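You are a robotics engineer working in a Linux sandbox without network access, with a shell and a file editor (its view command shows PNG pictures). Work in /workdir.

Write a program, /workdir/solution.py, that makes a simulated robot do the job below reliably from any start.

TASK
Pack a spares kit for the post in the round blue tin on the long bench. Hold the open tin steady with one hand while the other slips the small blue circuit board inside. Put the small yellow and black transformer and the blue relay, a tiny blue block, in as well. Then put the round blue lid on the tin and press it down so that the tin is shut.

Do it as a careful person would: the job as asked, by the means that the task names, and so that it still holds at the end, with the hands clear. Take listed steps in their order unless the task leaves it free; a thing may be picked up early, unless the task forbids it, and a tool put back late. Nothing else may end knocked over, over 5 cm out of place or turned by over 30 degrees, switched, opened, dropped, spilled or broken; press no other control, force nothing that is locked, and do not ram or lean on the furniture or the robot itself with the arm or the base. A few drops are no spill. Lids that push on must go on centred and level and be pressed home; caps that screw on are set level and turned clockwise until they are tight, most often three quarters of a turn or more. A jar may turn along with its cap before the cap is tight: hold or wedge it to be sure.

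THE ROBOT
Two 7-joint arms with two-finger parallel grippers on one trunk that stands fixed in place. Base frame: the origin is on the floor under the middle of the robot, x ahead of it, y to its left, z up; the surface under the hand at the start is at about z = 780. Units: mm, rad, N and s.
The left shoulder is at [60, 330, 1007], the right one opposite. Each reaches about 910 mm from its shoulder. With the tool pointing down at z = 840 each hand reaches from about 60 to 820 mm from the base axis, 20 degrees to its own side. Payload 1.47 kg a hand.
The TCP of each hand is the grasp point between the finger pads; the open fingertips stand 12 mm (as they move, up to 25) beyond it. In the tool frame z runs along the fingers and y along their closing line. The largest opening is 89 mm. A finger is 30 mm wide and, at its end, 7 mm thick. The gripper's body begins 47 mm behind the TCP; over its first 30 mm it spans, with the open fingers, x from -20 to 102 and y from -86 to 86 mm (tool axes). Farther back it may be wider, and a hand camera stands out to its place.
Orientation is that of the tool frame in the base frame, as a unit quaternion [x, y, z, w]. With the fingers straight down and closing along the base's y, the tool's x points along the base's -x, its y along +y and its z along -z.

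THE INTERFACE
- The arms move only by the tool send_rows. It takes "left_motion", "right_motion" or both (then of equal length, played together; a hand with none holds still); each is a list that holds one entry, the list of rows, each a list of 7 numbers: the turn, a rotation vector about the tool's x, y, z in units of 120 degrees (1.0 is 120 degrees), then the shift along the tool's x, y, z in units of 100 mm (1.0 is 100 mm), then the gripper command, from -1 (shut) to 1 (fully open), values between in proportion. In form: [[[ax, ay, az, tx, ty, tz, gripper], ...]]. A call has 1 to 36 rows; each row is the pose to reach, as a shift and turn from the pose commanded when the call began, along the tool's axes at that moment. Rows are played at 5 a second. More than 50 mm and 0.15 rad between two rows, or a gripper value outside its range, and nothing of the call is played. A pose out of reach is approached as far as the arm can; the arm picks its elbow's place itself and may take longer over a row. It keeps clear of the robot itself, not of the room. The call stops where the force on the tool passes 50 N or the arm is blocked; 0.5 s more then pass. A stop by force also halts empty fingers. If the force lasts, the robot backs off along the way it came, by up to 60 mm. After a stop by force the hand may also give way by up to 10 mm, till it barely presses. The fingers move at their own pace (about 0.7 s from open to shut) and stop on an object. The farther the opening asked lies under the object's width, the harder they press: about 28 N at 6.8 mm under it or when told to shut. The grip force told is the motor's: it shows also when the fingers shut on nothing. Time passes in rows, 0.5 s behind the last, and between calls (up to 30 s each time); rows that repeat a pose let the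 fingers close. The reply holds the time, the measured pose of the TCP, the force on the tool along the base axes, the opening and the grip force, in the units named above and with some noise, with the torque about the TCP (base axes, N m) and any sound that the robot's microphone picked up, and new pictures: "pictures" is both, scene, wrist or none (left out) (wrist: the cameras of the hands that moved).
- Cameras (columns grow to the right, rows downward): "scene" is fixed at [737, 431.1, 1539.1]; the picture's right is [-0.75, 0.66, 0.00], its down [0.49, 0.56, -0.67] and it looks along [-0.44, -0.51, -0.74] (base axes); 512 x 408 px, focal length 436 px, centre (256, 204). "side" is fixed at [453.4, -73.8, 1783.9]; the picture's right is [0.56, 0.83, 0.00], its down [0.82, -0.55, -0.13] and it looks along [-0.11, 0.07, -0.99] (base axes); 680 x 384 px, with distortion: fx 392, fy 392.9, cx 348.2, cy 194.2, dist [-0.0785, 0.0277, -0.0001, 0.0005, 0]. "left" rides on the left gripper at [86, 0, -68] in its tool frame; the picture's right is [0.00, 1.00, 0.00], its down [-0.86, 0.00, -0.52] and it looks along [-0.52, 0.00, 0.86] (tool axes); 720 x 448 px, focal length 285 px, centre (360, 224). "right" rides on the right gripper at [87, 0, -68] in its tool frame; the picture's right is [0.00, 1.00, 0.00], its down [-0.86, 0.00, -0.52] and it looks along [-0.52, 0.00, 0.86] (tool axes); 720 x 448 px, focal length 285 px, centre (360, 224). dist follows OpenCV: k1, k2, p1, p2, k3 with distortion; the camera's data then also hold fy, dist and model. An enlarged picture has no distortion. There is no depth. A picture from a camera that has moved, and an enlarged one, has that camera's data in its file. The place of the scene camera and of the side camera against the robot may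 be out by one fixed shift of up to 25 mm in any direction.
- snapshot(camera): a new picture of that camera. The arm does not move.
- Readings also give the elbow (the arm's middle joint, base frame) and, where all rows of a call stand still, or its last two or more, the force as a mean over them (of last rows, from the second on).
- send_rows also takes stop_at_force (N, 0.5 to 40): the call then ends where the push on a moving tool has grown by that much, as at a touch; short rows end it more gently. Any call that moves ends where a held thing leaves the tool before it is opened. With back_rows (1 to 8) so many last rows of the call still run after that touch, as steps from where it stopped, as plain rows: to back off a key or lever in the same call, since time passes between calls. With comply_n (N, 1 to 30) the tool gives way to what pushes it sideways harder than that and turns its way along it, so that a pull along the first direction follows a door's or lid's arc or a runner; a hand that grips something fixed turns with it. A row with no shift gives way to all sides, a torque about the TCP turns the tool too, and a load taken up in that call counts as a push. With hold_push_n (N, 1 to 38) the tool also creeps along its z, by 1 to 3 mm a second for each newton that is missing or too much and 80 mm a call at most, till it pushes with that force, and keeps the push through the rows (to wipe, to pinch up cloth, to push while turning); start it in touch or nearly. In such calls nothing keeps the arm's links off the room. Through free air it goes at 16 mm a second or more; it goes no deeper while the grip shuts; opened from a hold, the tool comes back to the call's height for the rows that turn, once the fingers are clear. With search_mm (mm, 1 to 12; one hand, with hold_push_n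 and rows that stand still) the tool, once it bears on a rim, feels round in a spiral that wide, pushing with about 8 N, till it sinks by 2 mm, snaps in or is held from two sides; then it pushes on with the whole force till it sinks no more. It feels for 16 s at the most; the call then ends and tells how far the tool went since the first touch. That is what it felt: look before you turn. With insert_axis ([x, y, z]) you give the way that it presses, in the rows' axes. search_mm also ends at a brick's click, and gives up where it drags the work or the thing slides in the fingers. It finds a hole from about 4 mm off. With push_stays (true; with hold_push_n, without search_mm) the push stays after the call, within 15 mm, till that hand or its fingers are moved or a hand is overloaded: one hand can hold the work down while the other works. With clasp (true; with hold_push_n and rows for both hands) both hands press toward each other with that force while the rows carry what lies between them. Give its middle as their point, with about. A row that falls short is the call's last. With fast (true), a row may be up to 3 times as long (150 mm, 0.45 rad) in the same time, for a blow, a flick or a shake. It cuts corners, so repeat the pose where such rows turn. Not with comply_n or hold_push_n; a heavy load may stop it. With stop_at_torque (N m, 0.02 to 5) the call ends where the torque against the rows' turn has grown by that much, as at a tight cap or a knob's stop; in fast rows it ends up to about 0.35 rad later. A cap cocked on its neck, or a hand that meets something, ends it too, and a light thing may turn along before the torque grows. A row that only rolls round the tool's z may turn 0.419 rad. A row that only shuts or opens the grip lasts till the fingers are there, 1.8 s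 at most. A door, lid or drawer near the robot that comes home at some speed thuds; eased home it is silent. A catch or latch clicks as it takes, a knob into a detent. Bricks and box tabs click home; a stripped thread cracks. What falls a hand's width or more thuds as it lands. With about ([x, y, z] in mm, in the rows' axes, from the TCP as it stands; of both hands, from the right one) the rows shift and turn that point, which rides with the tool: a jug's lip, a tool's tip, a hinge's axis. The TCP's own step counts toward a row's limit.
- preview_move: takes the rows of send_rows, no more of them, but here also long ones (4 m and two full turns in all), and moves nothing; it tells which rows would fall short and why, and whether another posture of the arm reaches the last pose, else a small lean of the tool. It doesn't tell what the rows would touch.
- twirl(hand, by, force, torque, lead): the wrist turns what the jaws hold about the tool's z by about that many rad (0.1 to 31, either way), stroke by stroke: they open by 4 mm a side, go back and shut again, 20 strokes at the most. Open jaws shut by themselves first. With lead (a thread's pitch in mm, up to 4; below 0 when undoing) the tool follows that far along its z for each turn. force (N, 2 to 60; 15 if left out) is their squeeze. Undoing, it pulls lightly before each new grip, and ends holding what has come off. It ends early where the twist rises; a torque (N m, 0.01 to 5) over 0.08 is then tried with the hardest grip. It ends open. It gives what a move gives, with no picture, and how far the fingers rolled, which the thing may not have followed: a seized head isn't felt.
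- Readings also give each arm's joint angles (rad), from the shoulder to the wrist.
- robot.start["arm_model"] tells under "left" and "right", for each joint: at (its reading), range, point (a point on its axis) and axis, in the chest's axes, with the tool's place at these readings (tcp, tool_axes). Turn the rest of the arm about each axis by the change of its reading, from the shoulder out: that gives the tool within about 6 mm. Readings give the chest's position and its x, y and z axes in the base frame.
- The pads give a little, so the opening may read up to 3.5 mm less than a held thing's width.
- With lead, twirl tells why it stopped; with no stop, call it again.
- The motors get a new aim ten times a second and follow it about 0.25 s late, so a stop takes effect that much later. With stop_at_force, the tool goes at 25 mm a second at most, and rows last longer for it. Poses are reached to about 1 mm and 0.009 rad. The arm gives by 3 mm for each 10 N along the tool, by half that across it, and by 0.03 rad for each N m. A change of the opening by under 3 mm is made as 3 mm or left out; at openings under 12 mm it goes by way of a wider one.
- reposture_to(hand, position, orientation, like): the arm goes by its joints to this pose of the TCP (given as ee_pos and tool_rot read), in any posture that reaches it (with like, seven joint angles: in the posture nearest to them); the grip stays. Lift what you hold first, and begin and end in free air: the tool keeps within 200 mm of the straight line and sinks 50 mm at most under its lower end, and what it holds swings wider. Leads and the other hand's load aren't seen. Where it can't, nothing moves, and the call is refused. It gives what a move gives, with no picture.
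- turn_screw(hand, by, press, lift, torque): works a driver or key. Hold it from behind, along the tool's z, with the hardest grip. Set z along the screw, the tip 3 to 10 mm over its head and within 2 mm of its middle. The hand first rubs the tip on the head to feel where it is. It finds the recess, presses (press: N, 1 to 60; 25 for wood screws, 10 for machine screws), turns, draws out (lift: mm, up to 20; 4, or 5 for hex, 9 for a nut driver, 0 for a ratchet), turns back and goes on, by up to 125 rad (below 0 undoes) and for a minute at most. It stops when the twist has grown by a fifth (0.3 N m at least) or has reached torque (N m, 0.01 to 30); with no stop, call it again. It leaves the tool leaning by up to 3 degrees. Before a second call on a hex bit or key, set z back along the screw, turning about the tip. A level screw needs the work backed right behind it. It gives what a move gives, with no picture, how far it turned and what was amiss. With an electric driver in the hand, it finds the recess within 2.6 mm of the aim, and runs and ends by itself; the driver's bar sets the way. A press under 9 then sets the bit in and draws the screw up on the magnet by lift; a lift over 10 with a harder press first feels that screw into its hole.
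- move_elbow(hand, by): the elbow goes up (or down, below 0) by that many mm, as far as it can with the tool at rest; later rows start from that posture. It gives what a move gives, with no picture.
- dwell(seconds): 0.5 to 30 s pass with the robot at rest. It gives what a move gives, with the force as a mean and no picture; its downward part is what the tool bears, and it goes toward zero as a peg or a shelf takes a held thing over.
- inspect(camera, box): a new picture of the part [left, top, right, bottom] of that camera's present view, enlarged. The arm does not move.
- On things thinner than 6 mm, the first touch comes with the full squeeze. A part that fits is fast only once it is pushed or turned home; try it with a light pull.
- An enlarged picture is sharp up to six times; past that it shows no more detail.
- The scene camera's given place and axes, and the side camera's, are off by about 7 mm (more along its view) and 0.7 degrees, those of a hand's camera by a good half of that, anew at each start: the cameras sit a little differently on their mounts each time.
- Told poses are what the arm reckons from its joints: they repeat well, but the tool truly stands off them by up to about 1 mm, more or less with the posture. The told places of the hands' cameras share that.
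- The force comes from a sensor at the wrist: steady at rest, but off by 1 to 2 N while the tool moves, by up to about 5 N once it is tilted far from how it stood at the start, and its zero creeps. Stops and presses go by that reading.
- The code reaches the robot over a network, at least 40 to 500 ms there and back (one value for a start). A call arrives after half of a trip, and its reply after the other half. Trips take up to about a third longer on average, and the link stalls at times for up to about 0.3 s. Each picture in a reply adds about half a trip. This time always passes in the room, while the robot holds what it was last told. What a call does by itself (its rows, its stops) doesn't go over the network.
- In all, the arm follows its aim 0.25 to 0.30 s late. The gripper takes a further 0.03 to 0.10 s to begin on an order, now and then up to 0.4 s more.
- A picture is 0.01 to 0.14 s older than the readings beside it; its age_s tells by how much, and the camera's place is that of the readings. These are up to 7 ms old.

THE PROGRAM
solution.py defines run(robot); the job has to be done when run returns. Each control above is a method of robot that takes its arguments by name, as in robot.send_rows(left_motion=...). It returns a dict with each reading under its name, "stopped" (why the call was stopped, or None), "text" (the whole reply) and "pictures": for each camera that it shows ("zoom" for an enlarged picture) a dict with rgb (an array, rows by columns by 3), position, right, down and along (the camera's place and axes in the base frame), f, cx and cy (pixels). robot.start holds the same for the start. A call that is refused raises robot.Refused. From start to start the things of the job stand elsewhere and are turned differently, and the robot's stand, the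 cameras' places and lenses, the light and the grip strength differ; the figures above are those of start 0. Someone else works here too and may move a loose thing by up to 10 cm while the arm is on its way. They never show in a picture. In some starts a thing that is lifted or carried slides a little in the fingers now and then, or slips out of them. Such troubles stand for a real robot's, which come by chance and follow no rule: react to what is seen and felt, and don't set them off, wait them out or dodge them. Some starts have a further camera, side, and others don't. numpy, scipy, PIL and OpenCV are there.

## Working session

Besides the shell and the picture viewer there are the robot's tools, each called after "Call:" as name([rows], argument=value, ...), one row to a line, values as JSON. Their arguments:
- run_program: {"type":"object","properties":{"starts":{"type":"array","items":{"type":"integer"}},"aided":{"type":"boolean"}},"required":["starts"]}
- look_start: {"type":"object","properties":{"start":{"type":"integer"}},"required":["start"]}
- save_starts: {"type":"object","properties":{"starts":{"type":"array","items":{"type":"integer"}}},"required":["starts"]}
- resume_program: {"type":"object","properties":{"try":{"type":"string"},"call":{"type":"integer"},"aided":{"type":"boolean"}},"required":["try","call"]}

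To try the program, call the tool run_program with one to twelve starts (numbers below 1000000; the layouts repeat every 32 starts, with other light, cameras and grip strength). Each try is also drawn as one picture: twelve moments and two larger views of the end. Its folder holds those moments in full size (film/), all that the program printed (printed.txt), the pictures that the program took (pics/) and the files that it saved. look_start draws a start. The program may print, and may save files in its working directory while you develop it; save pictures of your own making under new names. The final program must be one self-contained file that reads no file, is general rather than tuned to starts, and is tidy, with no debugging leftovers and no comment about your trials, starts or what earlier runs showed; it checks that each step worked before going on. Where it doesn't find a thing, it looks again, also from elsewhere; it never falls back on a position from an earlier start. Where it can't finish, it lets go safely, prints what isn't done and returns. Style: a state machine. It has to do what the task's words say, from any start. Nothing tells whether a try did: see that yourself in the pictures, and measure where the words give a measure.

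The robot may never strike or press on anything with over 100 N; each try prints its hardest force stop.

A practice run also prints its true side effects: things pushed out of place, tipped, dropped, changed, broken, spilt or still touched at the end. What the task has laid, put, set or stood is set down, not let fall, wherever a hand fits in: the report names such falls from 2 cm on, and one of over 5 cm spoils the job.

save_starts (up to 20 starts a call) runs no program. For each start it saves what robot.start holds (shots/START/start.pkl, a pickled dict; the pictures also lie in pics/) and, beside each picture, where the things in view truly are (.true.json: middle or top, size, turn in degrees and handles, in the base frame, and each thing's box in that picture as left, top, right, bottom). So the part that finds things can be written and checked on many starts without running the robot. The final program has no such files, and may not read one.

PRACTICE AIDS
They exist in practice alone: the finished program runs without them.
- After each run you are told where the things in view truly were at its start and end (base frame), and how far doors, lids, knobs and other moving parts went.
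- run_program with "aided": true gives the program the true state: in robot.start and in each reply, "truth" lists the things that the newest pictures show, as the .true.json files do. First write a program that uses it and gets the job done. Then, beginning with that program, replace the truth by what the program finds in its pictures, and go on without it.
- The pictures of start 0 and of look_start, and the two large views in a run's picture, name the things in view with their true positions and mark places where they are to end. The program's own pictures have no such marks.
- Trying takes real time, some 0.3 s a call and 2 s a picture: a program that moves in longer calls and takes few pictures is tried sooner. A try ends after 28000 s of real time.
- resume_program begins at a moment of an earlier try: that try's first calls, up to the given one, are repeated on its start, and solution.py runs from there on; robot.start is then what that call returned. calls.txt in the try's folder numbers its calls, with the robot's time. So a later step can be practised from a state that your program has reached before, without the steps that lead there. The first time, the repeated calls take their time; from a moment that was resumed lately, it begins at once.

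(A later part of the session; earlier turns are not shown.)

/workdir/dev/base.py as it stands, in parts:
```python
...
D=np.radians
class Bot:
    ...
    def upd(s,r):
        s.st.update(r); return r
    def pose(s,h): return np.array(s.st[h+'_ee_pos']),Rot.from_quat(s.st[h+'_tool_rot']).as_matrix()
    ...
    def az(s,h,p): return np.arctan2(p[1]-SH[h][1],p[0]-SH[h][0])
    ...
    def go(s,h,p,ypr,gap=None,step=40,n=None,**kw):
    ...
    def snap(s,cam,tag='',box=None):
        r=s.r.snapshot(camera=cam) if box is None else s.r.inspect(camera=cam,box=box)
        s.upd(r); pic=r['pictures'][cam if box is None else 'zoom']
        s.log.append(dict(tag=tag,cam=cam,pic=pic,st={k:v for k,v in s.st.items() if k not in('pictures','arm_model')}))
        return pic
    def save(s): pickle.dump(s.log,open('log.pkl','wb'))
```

View /workdir/v/a.png

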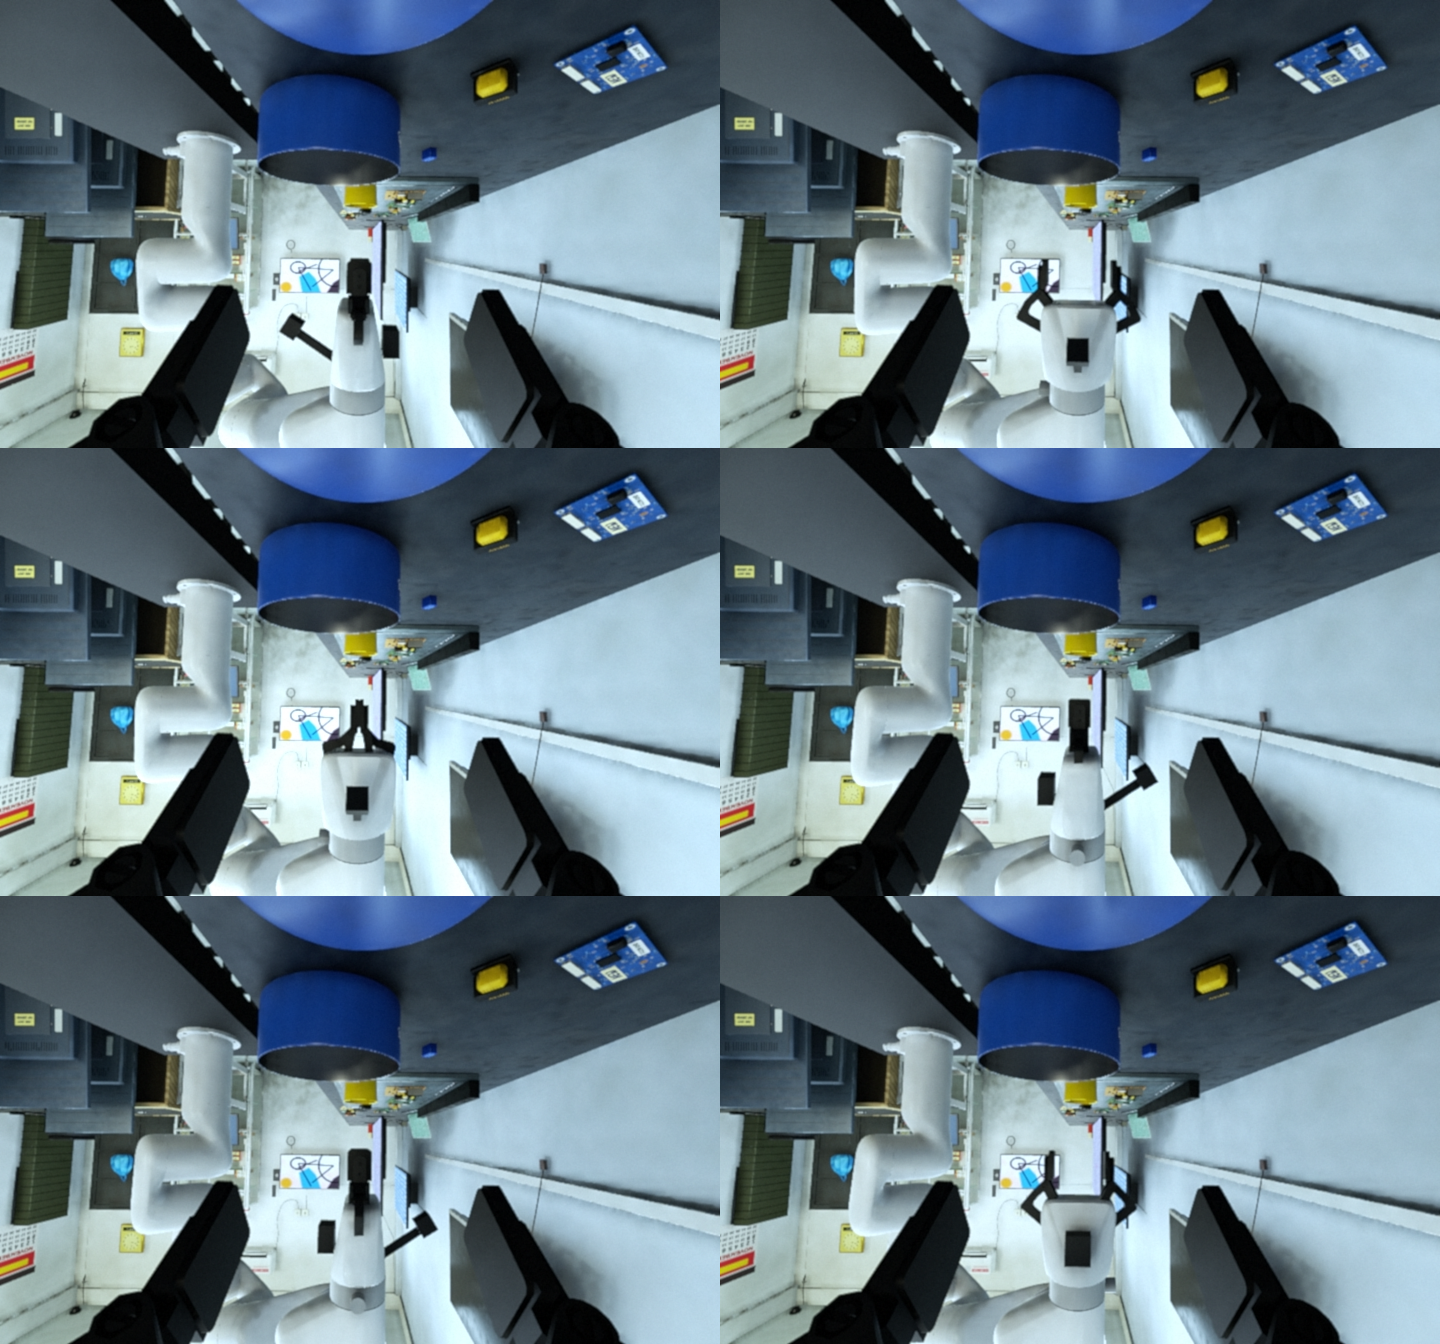

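```bash
cd /workdir; cat > dev/handgrid.py <<'E'
import pickle,numpy as np,cv2
from scipy.spatial.transform import Rotation as Rot
L=pickle.load(open('/workdir/runs/003_start0/log.pkl','rb'))
out=[]
for i,ax in ((0,0),(3,0),(1,1),(2,1)):
    l=L[i];pic=l['pic'];st=l['st']
    p=np.array(st['right_ee_pos']);R=Rot.from_quat(st['right_tool_rot']).as_matrix()
    s=1.7;u=np.arange(-130,130,1/s);v=np.arange(-300,50,1/s)
    U,V=np.meshgrid(u,v)
    P=p+U[...,None]*R[:,ax]+V[...,None]*R[:,2]-pic['position']
    z=P@pic['along'];x=P@pic['right']/z*pic['f']+pic['cx']-.5;y=P@pic['down']/z*pic['f']+pic['cy']-.5
    im=cv2.remap(pic['rgb'][:,:,::-1],x.astype('f4'),y.astype('f4'),cv2.INTER_CUBIC)
    im=(255*(im/255.)**.7).astype('u1');ov=im.copy()
    for a in range(-120,130,20):
        cv2.line(ov,(int((a+130)*s),0),(int((a+130)*s),2000),(0,0,255) if a%100==0 else (0,160,0),1)
    for a in range(-300,50,20):
        cv2.line(ov,(0,int((a+300)*s)),(2000,int((a+300)*s)),(0,0,255) if a%100==0 else (0,160,0),1)
    out.append(cv2.addWeighted(im,.6,ov,.4,0))
cv2.imwrite('/workdir/v/a.png',np.hstack(out))
E
python3 dev/handgrid.py
```

```text
(no output)
```

View /workdir/v/a.png

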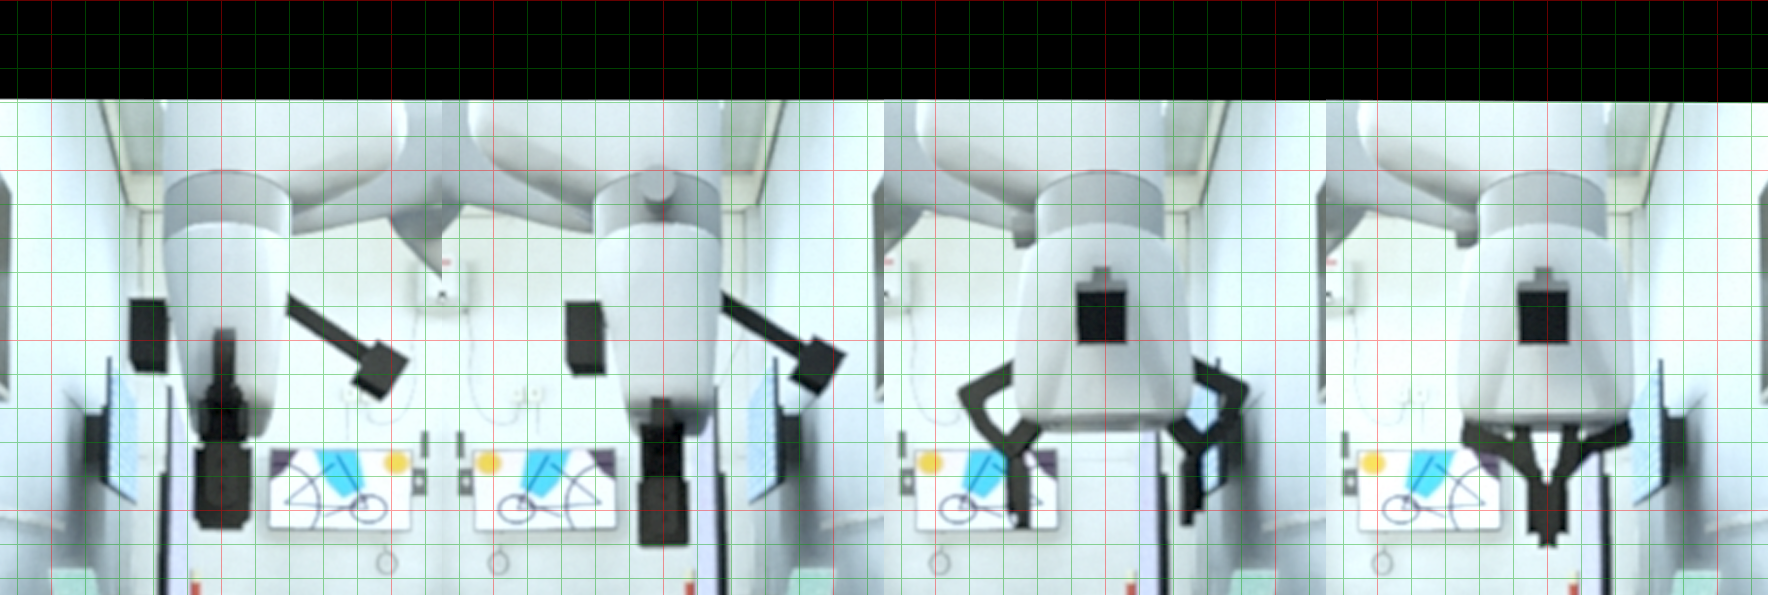

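```bash
cd /workdir; cat > dev/e2.py <<'E'
def T(b,n): return [t for t in b.st['truth'] if t['name']==n][0]
def run(robot):
    b=Bot(robot)
    tr={t['name']:t for t in robot.start['truth']}
    b.go('right',[400,-330,1050],[D(0),0,0])
    for n in ('timing board','transformer','relay'):
        h='right' if n=='relay' else 'left'
        c=tr[n]['centre']; y=D(tr[n]['yaw'])
        y=y if np.cos(y-b.az(h,c))>0 else y+np.pi
        b.go(h,[c[0],c[1],1000],[y,0,0])
        b.go(h,[c[0],c[1],890],[y,0,0]); b.snap(h,n)
        b.snap(h,n+'z',box=[270,90,450,202])
        b.go(h,[c[0],c[1],1000],[y,0,0])
    c=tr['lid']['centre']
    b.go('right',[400,-330,1050],[D(0),0,0])
    b.go('left',[c[0],c[1],1000],[0,0,0]); b.snap('left','lid')
    b.go('left',[c[0],c[1],900],[0,0,0]); b.snap('left','lid')
    b.go('left',[c[0],c[1]+150,1000],[D(90),0,0])
    b.go('left',[c[0],c[1]+130,900],[D(90),D(-45),0]); b.snap('left','lidside'); b.snap('left','lidside',box=[270,90,450,202])
    b.go('left',[c[0],c[1]+150,1000],[D(90),0,0])
    b.go('left',[c[0],c[1],900],[0,0,0],50)
    b.go('left',[c[0],c[1],840],[0,0,0],50)
    b.go('left',[c[0],c[1],800],[0,0,0],50,step=3,stop_at_force=3)
    b.save()
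E
cat dev/base.py dev/e2.py > solution.py
```

```text
(no output)
```

Call:
run_program(starts=[0], aided=true)

```text
start 0: the program ran to its end; ended at 48 s after 30 calls; force stops 0; side effects: biscuit tin/cap is still touched; picture: runs/004_start0/film.png
truly, at the start (base frame, mm): timing board middle [650.0, 22.0, 786.0], turned 148.0 degrees; biscuit tin middle [357.0, -101.0, 822.0], turned 85.0 degrees; transformer middle [542.0, 3.0, 795.0], turned -137.0 degrees; relay middle [531.0, -249.0, 790.0], turned -113.0 degrees; yellow pot middle [400.0, -340.0, 830.0], turned 180.0 degrees; lid middle [400.0, 150.0, 797.0], turned 180.0 degrees
truly, at the end (base frame, mm): timing board middle [650.0, 22.0, 786.0], turned 148.0 degrees; biscuit tin middle [357.0, -101.0, 822.0], turned 85.0 degrees; transformer middle [542.0, 3.0, 795.0], turned -137.0 degrees; relay middle [531.0, -249.0, 790.0], turned -113.0 degrees; lid middle [400.0, 150.0, 797.0], turned 180.0 degrees; yellow pot middle [400.0, -340.0, 830.0], turned 180.0 degrees; power board middle [540.0, -630.0, 813.0], turned -87.0 degrees
o [ 650.   22. 1000.] [328.   0.   0.] -> [650.6  20.8 998.2] [-32.5  -0.3   0. ] F [-0.1, 0.0, -1.1] T [0.0, -0.01, 0.01] gap 88.8 0.2 t 14.7 None
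left go [ 542.    3. 1000.] [43.  0.  0.] -> [ 542.1    4.2 1001.7] [43.4 -0.1 -0.3] F [0.1, 0.1, -0.2] T [-0.01, 0.01, 0.0] gap 88.8 0.0 t 17.5 None
left go [542.   3. 890.] [43.  0.  0.] -> [542.2   3.1 889.3] [42.8  0.2  0.3] F [0.1, 0.1, -0.1] T [-0.02, 0.02, 0.01] gap 88.8 0.0 t 18.7 None
left go [ 542.    3. 1000.] [43.  0.  0.] -> [541.7   2.8 999.5] [42.9 -0.  -0.1] F [-0.1, 0.1, 0.1] T [-0.02, -0.02, 0.01] gap 88.8 0.1 t 21.1 None
right go [ 531. -249. 1000.] [67.  0.  0.] -> [ 531.7 -249.1  999.7] [67.  -0.2 -0.4] F [0.2, 0.1, 0.4] T [0.0, 0.02, 0.0] gap 88.8 0.1 t 23.5 None
right go [ 531. -249.  890.] [67.  0.  0.] -> [ 529.3 -249.5  890. ] [66.9 -0.   0.2] F [0.2, -0.1, 0.6] T [0.02, 0.02, 0.0] gap 88.8 0.0 t 24.8 None
right go [ 531. -249. 1000.] [67.  0.  0.] -> [ 531.2 -248.6  999.4] [67.   0.1  0.1] F [-0.2, 0.1, 0.1] T [-0.01, -0.03, 0.0] gap 88.8 0.0 t 26.3 None
right go [ 400 -330 1050] [0. 0. 0.] -> [ 401.  -329.8 1050.4] [-0.  -0.1 -0.2] F [0.1, 0.0, -0.3] T [0.01, 0.02, -0.01] gap 88.8 0.0 t 28.9 None
left go [ 400.  150. 1000.] [0. 0. 0.] -> [400.1 149.7 999.8] [ 0.1 -0.2 -0.1] F [0.1, 0.0, 0.2] T [-0.01, 0.01, 0.0] gap 88.8 0.0 t 30.9 None
left go [400. 150. 900.] [0. 0. 0.] -> [400.4 150.7 900.1] [-0.   0.2  0.2] F [0.1, 0.0, 0.2] T [0.0, 0.0, 0.0] gap 88.8 0.1 t 32.3 None
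left go [ 400.  300. 1000.] [90.  0.  0.] -> [400.  300.2 999.4] [90.2  0.   0.2] F [-0.1, 0.3, -0.1] T [-0.05, -0.01, 0.0] gap 88.8 0.1 t 35.7 None
left go [400. 280. 900.] [ 90. -45.   0.] -> [399.8 279.6 901. ] [ 89.6 -45.   -0.2] F [0.5, -0.5, 0.6] T [0.1, 0.09, -0.08] gap 88.8 0.2 t 38.5 None
left go [ 400.  300. 1000.] [90.  0.  0.] -> [ 400.7  300.3 1000.4] [90.1 -0.2 -0.1] F [-0.3, 0.3, -0.1] T [-0.05, -0.05, -0.01] gap 88.8 0.1 t 40.9 None
left go [400. 150. 900.] [0. 0. 0.] -> [399.1 149.6 899.7] [-0.3 -0.3  0.3] F [-0.2, 0.4, -0.1] T [-0.07, -0.04, 0.01] gap 50.0 0.0 t 44.1 None
left go [400. 150. 840.] [0. 0. 0.] -> [400.  150.2 839.5] [ 0.3 -0.  -0.2] F [0.0, 0.2, 0.1] T [-0.03, 0.0, 0.0] gap 50.0 0.0 t 45.1 None
left go [400. 150. 800.] [0. 0. 0.] -> [400.4 149.4 821.1] [ 0.3  0.1 -0.2] F [0.0, -0.2, 1.0] T [0.04, 0.02, 0.0] gap 50.0 0.5 t 47.5 stopped in row 9 (left hand): the force on the tool changed by as much as was asked; the commanded pose now lies on the row's line, as far along as the tool got
```

```bash
cd /workdir; python3 - <<'E'
import pickle,numpy as np,cv2
L=pickle.load(open('/workdir/runs/004_start0/log.pkl','rb'))
for l in L: print(l['tag'],l['pic']['rgb'].shape,{k:v for k,v in l['pic'].items() if k in('f','cx','cy')})
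ims=[cv2.resize(l['pic']['rgb'][:,:,::-1],(720,448)) for l in L]
cv2.imwrite('/workdir/v/a.png',np.vstack([np.hstack(ims[i:i+2]) for i in (0,2,4)]))
cv2.imwrite('/workdir/v/b.png',np.vstack([np.hstack(ims[i:i+2]) for i in (6,8)]))
E
```

```text
timing board (448, 720, 3) {'f': 285.0, 'cx': 360.0, 'cy': 224.0}
timing boardz (448, 720, 3) {'f': 1139.9, 'cx': 360.0, 'cy': 536.0}
transformer (448, 720, 3) {'f': 285.0, 'cx': 360.0, 'cy': 224.0}
transformerz (448, 720, 3) {'f': 1139.9, 'cx': 360.0, 'cy': 536.0}
relay (448, 720, 3) {'f': 285.0, 'cx': 360.0, 'cy': 224.0}
relayz (448, 720, 3) {'f': 1139.9, 'cx': 360.0, 'cy': 536.0}
lid (448, 720, 3) {'f': 285.0, 'cx': 360.0, 'cy': 224.0}
lid (448, 720, 3) {'f': 285.0, 'cx': 360.0, 'cy': 224.0}
lidside (448, 720, 3) {'f': 285.0, 'cx': 360.0, 'cy': 224.0}
lidside (448, 720, 3) {'f': 1139.9, 'cx': 360.0, 'cy': 536.0}
```

View /workdir/v/a.png

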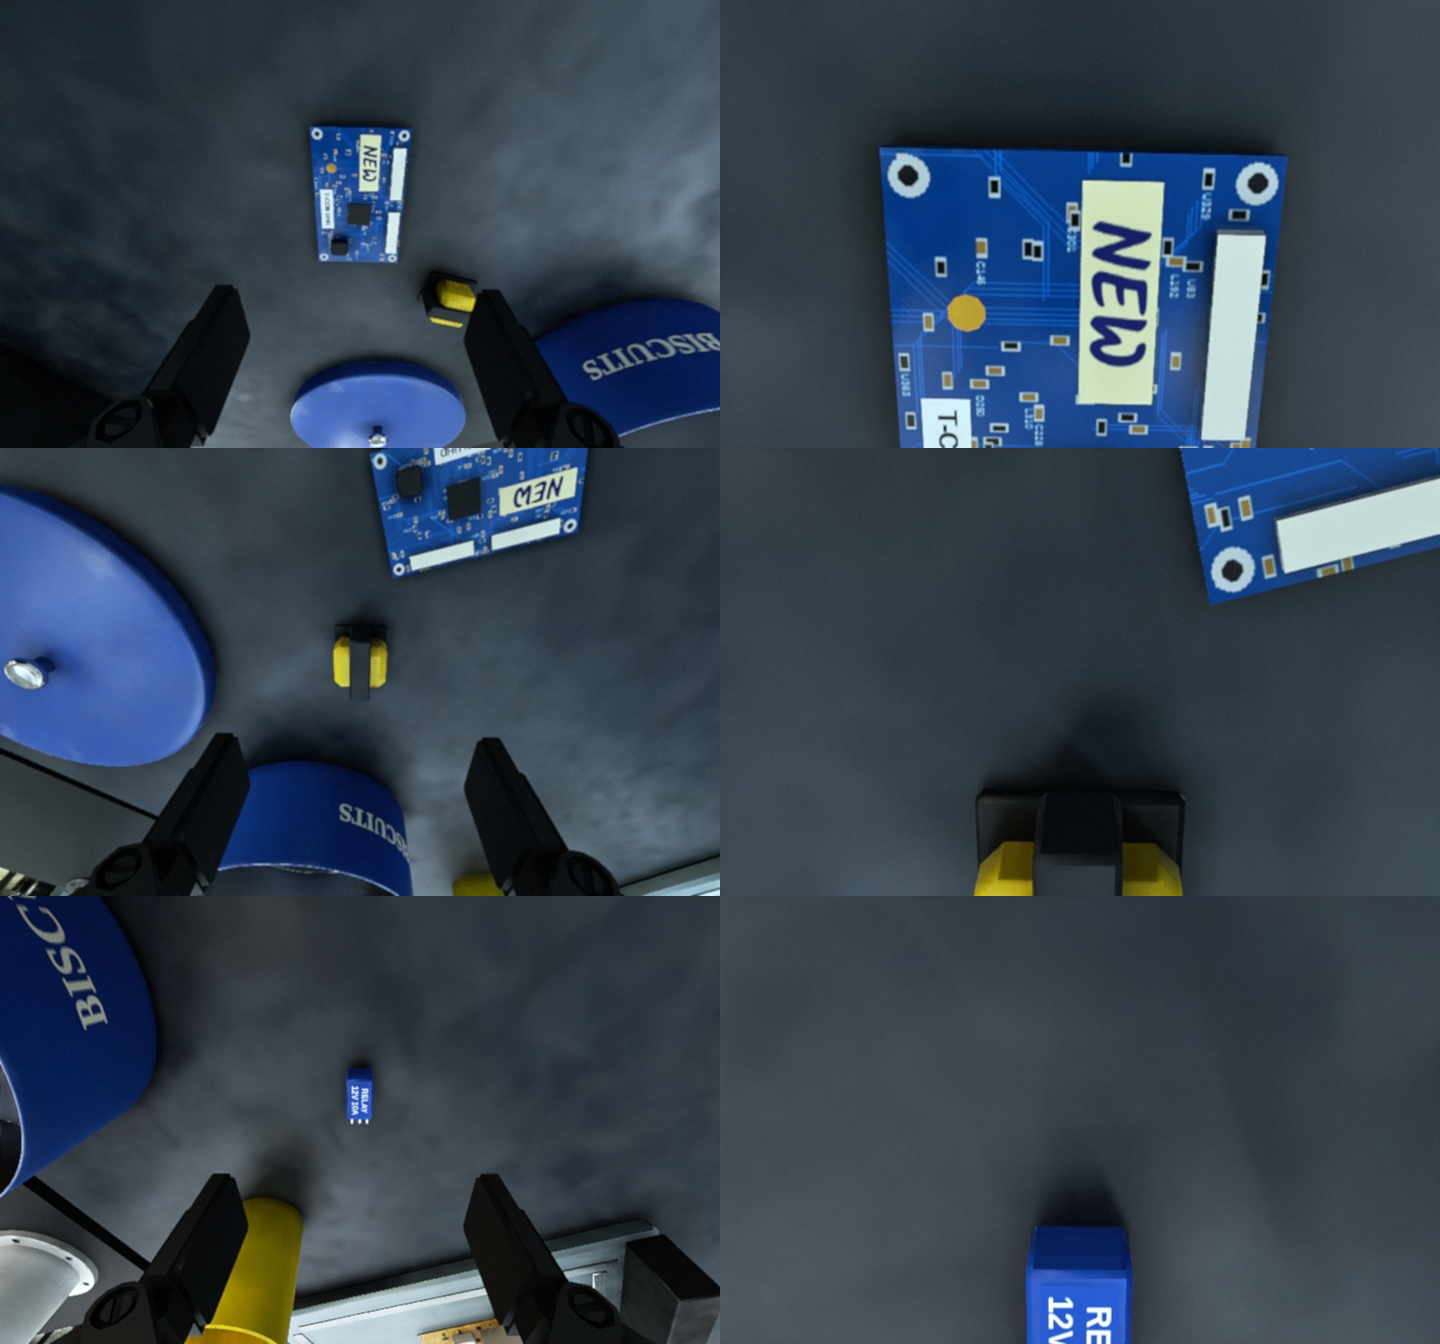

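View /workdir/v/b.png

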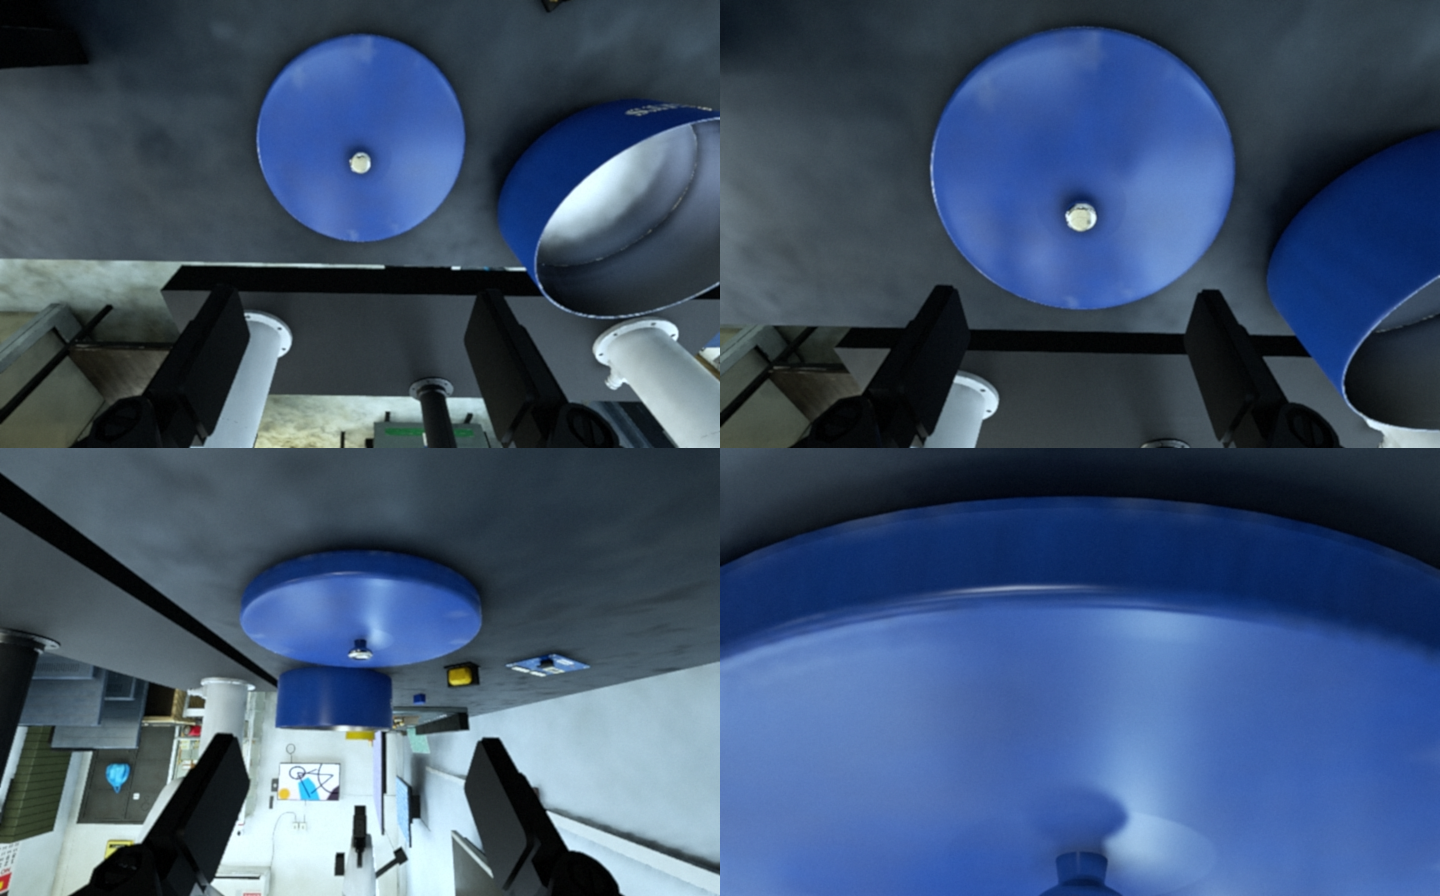

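```bash
cd /workdir; cat > dev/e3.py <<'E'
def tr(b,n):
    return [t for t in b.st['truth'] if t['name']==n][0]
def show(b):
    b.snap('scene'); print('   ',[(t['name'],t['centre'],t['tilt'],t['foot_top_z']) for t in b.st['truth'] if t['name'] in('lid','biscuit tin')])
def run(robot):
    b=Bot(robot)
    c=tr(b,'lid')['centre']; t=tr(b,'biscuit tin')['centre']
    b.go('right',[350,-400,1100],[D(-90),0,0])
    b.go('right',[t[0],t[1]-190,950],[D(-90),D(-50),0])
    Y=D(90)
    b.go('left',[c[0],c[1],900],[Y,0,0],50)
    b.go('left',[c[0],c[1],826],[Y,0,0],50)
    b.go('left',[c[0],c[1],826],[Y,0,0],0,n=2)
    print(robot.dwell(seconds=1)['left_force'])
    b.go('left',[c[0],c[1],930],[Y,0,0],step=20); b.snap('left','held')
    r=robot.dwell(seconds=1); print(r['left_force'],r['left_torque'])
    show(b)
    b.go('left',[t[0],t[1],930],[Y,0,0],step=20)
    b.go('left',[t[0],t[1],914],[Y,0,0],step=20); b.snap('right','over');show(b)
    for z in range(912,886,-2):
        r=b.go('left',[t[0],t[1],z],[Y,0,0],n=2)
        if abs(r['left_force'][2])>25: break
    b.snap('right','on');show(b)
    r=b.go('left',b.pose('left')[0],[Y,0,0],n=15,hold_push_n=38); print(r['text'][-300:])
    b.snap('right','pressed');show(b)
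    b.go('left',b.pose('left')[0],[Y,0,0],50,n=3)
    b.go('left',[t[0],t[1],1000],[Y,0,0],50);show(b);b.snap('right','end')
    b.save()
E
cat dev/base.py dev/e3.py > solution.py
```

```text
(no output)
```

Call:
run_program(starts=[0], aided=true)

```text
start 0: the program ran to its end; ended at 53 s after 37 calls; force stops 0; side effects: none; picture: runs/005_start0/film.png
truly, at the start (base frame, mm): timing board middle [650.0, 22.0, 786.0], turned 148.0 degrees; biscuit tin middle [357.0, -101.0, 822.0], turned 85.0 degrees; transformer middle [542.0, 3.0, 795.0], turned -137.0 degrees; relay middle [531.0, -249.0, 790.0], turned -113.0 degrees; yellow pot middle [400.0, -340.0, 830.0], turned 180.0 degrees; lid middle [400.0, 150.0, 797.0], turned 180.0 degrees
truly, at the end (base frame, mm): timing board middle [650.0, 22.0, 786.0], turned 148.0 degrees; biscuit tin middle [357.0, -102.0, 822.0], turned 85.0 degrees; transformer middle [542.0, 3.0, 795.0], turned -137.0 degrees; relay middle [531.0, -249.0, 790.0], turned -113.0 degrees; lid middle [357.0, -102.0, 867.0], turned -180.0 degrees; yellow pot middle [400.0, -340.0, 830.0], turned 180.0 degrees; power board middle [540.0, -630.0, 813.0], turned -87.0 degrees
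.2  0.2] F [0.2, 0.2, -0.7] T [-0.02, -0.01, 0.01] gap 21.3 28.3 t 36.1 None
left go [ 357. -101.  904.] [90.  0.  0.] -> [ 357.4 -101.1  903.7] [89.8 -0.2  0.2] F [0.0, 0.2, -0.8] T [-0.03, -0.01, 0.0] gap 21.3 27.9 t 37.1 None
left go [ 357. -101.  902.] [90.  0.  0.] -> [ 357.3 -100.9  902.2] [90.3  0.2 -0.1] F [0.0, 0.3, -1.1] T [-0.04, 0.0, 0.01] gap 21.3 28.1 t 38.2 None
left go [ 357. -101.  900.] [90.  0.  0.] -> [ 357.1 -100.7  900.2] [89.8 -0.2 -0.5] F [-0.1, 0.0, -1.1] T [0.01, -0.02, 0.01] gap 21.3 27.8 t 39.2 None
left go [ 357. -101.  898.] [90.  0.  0.] -> [ 357.  -101.2  899. ] [89.8 -0.2 -0.1] F [-0.3, 1.1, 1.3] T [-0.05, -0.18, 0.0] gap 21.3 27.8 t 40.3 None
left go [ 357. -101.  896.] [90.  0.  0.] -> [ 357.2 -101.2  897.6] [90.3 -0.   0. ] F [-0.2, 0.7, 3.5] T [0.01, -0.16, -0.02] gap 21.3 27.6 t 41.3 None
left go [ 357. -101.  894.] [90.  0.  0.] -> [ 357.2 -101.4  897.6] [90.2  0.2 -0. ] F [-2.0, 3.4, 10.3] T [0.0, -0.05, 0.11] gap 21.3 28.4 t 42.4 None
left go [ 357. -101.  892.] [90.  0.  0.] -> [ 357.6 -102.2  897.3] [89.8  0.  -0.2] F [-3.2, 5.7, 17.9] T [0.0, 0.01, 0.02] gap 21.3 28.3 t 43.4 None
left go [ 357. -101.  890.] [90.  0.  0.] -> [ 357.5 -102.5  894.6] [89.9 -0.6 -0. ] F [-2.5, 4.9, 25.8] T [0.1, 0.13, -0.01] gap 21.3 27.6 t 44.4 None
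    [('biscuit tin', [358.0, -103.0, 822.0], 0, [780.0, 865.0]), ('lid', [358.0, -103.0, 868.0], 0, [851.0, 885.0])]
left go [ 357.5 -102.5  894.6] [90.  0.  0.] -> [ 357.6 -102.9  894.3] [90.  -0.  -0.2] F [-6.2, 11.3, 38.6] T [0.18, 0.22, -0.04] gap 21.3 27.6 t 48.4 None
rip_force: 0.1
right_joint angles: [-0.045, -0.374, -0.372, 2.594, 0.682, 1.34, 0.885]
right_elbow: [-2.0, -346.0, 1298.0]
left joints allow a turn about the tool's z of: [6.283, -0.349]
chest position: [-0.6, 0.5, 1007.0]
chest axes: [[1.0, 0.0, 0.0006], [0.0, 1.0, -0.0004], [-0.0006, 0.0004, 1.0]]
    [('biscuit tin', [358.0, -103.0, 822.0], 0, [780.0, 865.0]), ('lid', [358.0, -103.0, 868.0], 0, [851.0, 885.0])]
left go [ 357.6 -102.9  894.3] [90.  0.  0.] -> [ 359.6 -103.7  887.8] [90.   0.1 -0.2] F [0.3, 1.0, 24.2] T [-0.01, -0.1, 0.01] gap 56.4 6.9 t 51.7 None
left go [ 357. -101. 1000.] [90.  0.  0.] -> [354.9 -97.4 944.7] [90.   0.7  1.1] F [0.0, 0.0, 0.0] T [0.01, -0.01, 0.0] gap 49.7 0.0 t 52.7 stopped in row 3 (left hand): the held thing left the tool; the commanded pose is now the measured one
    [('biscuit tin', [357.0, -102.0, 822.0], 0, [780.0, 865.0]), ('lid', [357.0, -102.0, 867.0], 0, [850.0, 884.0])]
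```

```bash
cd /workdir; d=$(ls -d runs/* | tail -1); cut -c1-230 $d/printed.txt | tail -n +3; python3 - $d <<'E'
import pickle,numpy as np,cv2,sys
L=[l for l in pickle.load(open(sys.argv[1]+'/log.pkl','rb')) if l['tag']]
ims=[cv2.resize(l['pic']['rgb'][:,:,::-1],(720,448)) for l in L]
cv2.imwrite('/workdir/v/a.png',np.vstack([np.hstack(ims[0:2]),np.hstack([ims[2],ims[4]])]))
E
```

```text
left go [400. 150. 900.] [90.  0.  0.] -> [400.6 149.3 900.3] [90.   0.2  0.2] F [0.0, 0.5, -0.1] T [-0.07, -0.01, 0.0] gap 50.0 0.2 t 19.4 None
left go [400. 150. 826.] [90.  0.  0.] -> [400.6 150.6 826.6] [89.9  0.2  0. ] F [0.0, 0.1, 0.1] T [-0.03, -0.01, 0.0] gap 50.0 0.1 t 20.4 None
left go [400. 150. 826.] [90.  0.  0.] -> [400.2 149.8 826.6] [89.8 -0.1 -0.4] F [0.4, 1.0, 2.7] T [0.01, -0.08, 0.05] gap 21.3 28.4 t 22.0 None
[0.3, 1.0, 3.4]
left go [400. 150. 930.] [90.  0.  0.] -> [400.2 150.4 929.4] [89.8 -0.1 -0.2] F [-0.1, 0.2, -1.4] T [-0.03, -0.02, 0.0] gap 21.3 27.7 t 25.4 None
[-0.1, 0.3, -1.3] [-0.04, -0.03, -0.01]
    [('biscuit tin', [357.0, -101.0, 822.0], 0, [780.0, 865.0]), ('lid', [400.0, 150.0, 899.0], 0, [882.0, 916.0])]
left go [ 357. -101.  930.] [90.  0.  0.] -> [ 357.6 -100.7  928.9] [90.4 -0.1  0.4] F [0.0, 0.4, -1.4] T [-0.07, -0.02, -0.01] gap 21.3 27.6 t 30.8 None
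left go [ 357. -101.  914.] [90.  0.  0.] -> [ 356.6 -101.5  915.2] [89.8  0.2 -0.1] F [-0.1, 0.1, -1.0] T [-0.04, -0.05, 0.01] gap 21.3 27.7 t 31.6 None
    [('biscuit tin', [357.0, -101.0, 822.0], 0, [780.0, 865.0]), ('lid', [356.0, -102.0, 885.0], 0, [867.0, 903.0])]
left go [ 357. -101.  912.] [90.  0.  0.] -> [ 357.3 -101.   911.9] [89.8  0.1 -0.1] F [-0.2, -0.2, -0.9] T [0.02, -0.03, 0.01] gap 21.3 28.1 t 33.0 None
left go [ 357. -101.  910.] [90.  0.  0.] -> [ 357.  -101.2  909.7] [89.8 -0.2  0.2] F [0.0, 0.2, -0.9] T [-0.03, 0.0, 0.0] gap 21.3 28.7 t 34.0 None
left go [ 357. -101.  908.] [90.  0.  0.] -> [ 356.9 -101.3  907.6] [90.3  0.2 -0.1] F [0.2, 0.0, -1.1] T [-0.01, 0.02, 0.01] gap 21.3 27.9 t 35.1 None
left go [ 357. -101.  906.] [90.  0.  0.] -> [ 356.5 -100.6  906.6] [89.8 -0.2  0.2] F [0.2, 0.2, -0.7] T [-0.02, -0.01, 0.01] gap 21.3 28.3 t 36.1 None
left go [ 357. -101.  904.] [90.  0.  0.] -> [ 357.4 -101.1  903.7] [89.8 -0.2  0.2] F [0.0, 0.2, -0.8] T [-0.03, -0.01, 0.0] gap 21.3 27.9 t 37.1 None
left go [ 357. -101.  902.] [90.  0.  0.] -> [ 357.3 -100.9  902.2] [90.3  0.2 -0.1] F [0.0, 0.3, -1.1] T [-0.04, 0.0, 0.01] gap 21.3 28.1 t 38.2 None
left go [ 357. -101.  900.] [90.  0.  0.] -> [ 357.1 -100.7  900.2] [89.8 -0.2 -0.5] F [-0.1, 0.0, -1.1] T [0.01, -0.02, 0.01] gap 21.3 27.8 t 39.2 None
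left go [ 357. -101.  898.] [90.  0.  0.] -> [ 357.  -101.2  899. ] [89.8 -0.2 -0.1] F [-0.3, 1.1, 1.3] T [-0.05, -0.18, 0.0] gap 21.3 27.8 t 40.3 None
left go [ 357. -101.  896.] [90.  0.  0.] -> [ 357.2 -101.2  897.6] [90.3 -0.   0. ] F [-0.2, 0.7, 3.5] T [0.01, -0.16, -0.02] gap 21.3 27.6 t 41.3 None
left go [ 357. -101.  894.] [90.  0.  0.] -> [ 357.2 -101.4  897.6] [90.2  0.2 -0. ] F [-2.0, 3.4, 10.3] T [0.0, -0.05, 0.11] gap 21.3 28.4 t 42.4 None
left go [ 357. -101.  892.] [90.  0.  0.] -> [ 357.6 -102.2  897.3] [89.8  0.  -0.2] F [-3.2, 5.7, 17.9] T [0.0, 0.01, 0.02] gap 21.3 28.3 t 43.4 None
left go [ 357. -101.  890.] [90.  0.  0.] -> [ 357.5 -102.5  894.6] [89.9 -0.6 -0. ] F [-2.5, 4.9, 25.8] T [0.1, 0.13, -0.01] gap 21.3 27.6 t 44.4 None
    [('biscuit tin', [358.0, -103.0, 822.0], 0, [780.0, 865.0]), ('lid', [358.0, -103.0, 868.0], 0, [851.0, 885.0])]
left go [ 357.5 -102.5  894.6] [90.  0.  0.] -> [ 357.6 -102.9  894.3] [90.  -0.  -0.2] F [-6.2, 11.3, 38.6] T [0.18, 0.22, -0.04] gap 21.3 27.6 t 48.4 None
rip_force: 0.1
right_joint angles: [-0.045, -0.374, -0.372, 2.594, 0.682, 1.34, 0.885]
right_elbow: [-2.0, -346.0, 1298.0]
left joints allow a turn about the tool's z of: [6.283, -0.349]
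chest position: [-0.6, 0.5, 1007.0]
chest axes: [[1.0, 0.0, 0.0006], [0.0, 1.0, -0.0004], [-0.0006, 0.0004, 1.0]]
    [('biscuit tin', [358.0, -103.0, 822.0], 0, [780.0, 865.0]), ('lid', [358.0, -103.0, 868.0], 0, [851.0, 885.0])]
left go [ 357.6 -102.9  894.3] [90.  0.  0.] -> [ 359.6 -103.7  887.8] [90.   0.1 -0.2] F [0.3, 1.0, 24.2] T [-0.01, -0.1, 0.01] gap 56.4 6.9 t 51.7 None
left go [ 357. -101. 1000.] [90.  0.  0.] -> [354.9 -97.4 944.7] [90.   0.7  1.1] F [0.0, 0.0, 0.0] T [0.01, -0.01, 0.0] gap 49.7 0.0 t 52.7 stopped in row 3 (left hand): the held thing left the tool; the commanded pose is now the
    [('biscuit tin', [357.0, -102.0, 822.0], 0, [780.0, 865.0]), ('lid', [357.0, -102.0, 867.0], 0, [850.0, 884.0])]
```

View /workdir/v/a.png

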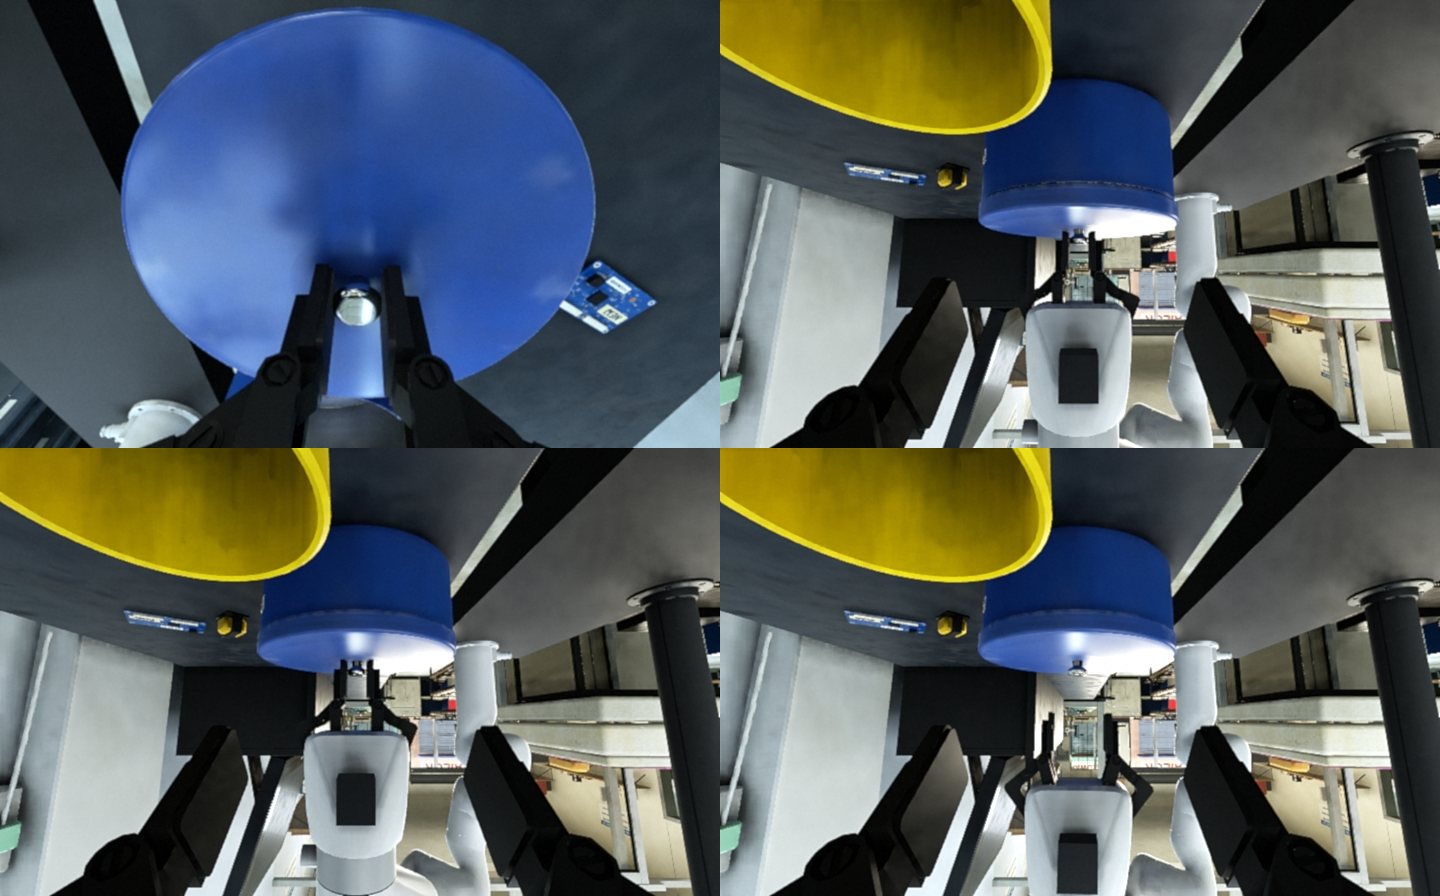

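```bash
cd /workdir; sed -n 8,18p runs/005_start0/calls.txt; cat > dev/e4.py <<'E'
def tr(b,n):
    return [t for t in b.st['truth'] if t['name']==n][0]
STD=None
def extra(r):
    x=[l for l in r['text'].split('\n') if not any(l.startswith(k) for k in('left_','right_','chest','clock','left joints'))]
    if x: print('     TEXT',x,[k for k in r if not any(k.startswith(j) for j in('left','right','chest','clock','text','stopped','pictures','truth'))])
def show(b):
    b.snap('scene'); print('   ',[(t['name'],t['centre'],t['tilt'],t['foot_top_z']) for t in b.st['truth'] if t['name'] in('lid','biscuit tin')])
def run(robot):
    b=Bot(robot); b.grip['left']=0
    Y=D(90)
    for dx,dy in ((2,0),(0,2),(3.5,0),(0,3.5),(6,0),(0,6)):
        b.snap('scene'); t=tr(b,'biscuit tin')['centre']
        print('OFFSET',dx,dy)
        b.go('left',[t[0]+dx,t[1]+dy,920],[Y,0,0],step=20)
        r=b.go('left',[t[0]+dx,t[1]+dy,901],[Y,0,0],step=2,stop_at_force=4); extra(r)
        r=b.upd(robot.dwell(seconds=.5)); print('   ',r['left_force'],r['left_torque'])
        show(b)
        b.go('left',[t[0]+dx,t[1]+dy,920],[Y,0,0],step=10)
    b.snap('scene'); t=tr(b,'biscuit tin')['centre']
    b.go('left',[t[0],t[1],920],[Y,0,0],step=20)
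    r=b.go('left',[t[0],t[1],890],[Y,0,0],step=2,stop_at_force=4); extra(r)
    for f in (8,12,16,20,24,28,32,38):
        r=b.go('left',b.pose('left')[0],[Y,0,0],n=6,hold_push_n=f); extra(r)
    show(b)
    p=b.pose('left')[0]
    for z in (4,8,12,14,16,18,20,24,30):
        r=b.go('left',p+[0,0,z*0+0] if 0 else b.pose('left')[0]+[0,0,3],[Y,0,0],n=2); extra(r)
    show(b)
E
cat dev/base.py dev/e4.py > solution.py
```

```text
8 23.6 s dwell
9 25.4 s send_rows
10 25.5 s snapshot
11 27.2 s dwell
12 27.3 s snapshot
13 30.8 s send_rows
14 31.6 s send_rows
15 31.7 s snapshot
16 31.9 s snapshot
17 33.0 s send_rows
18 34.0 s send_rows
```

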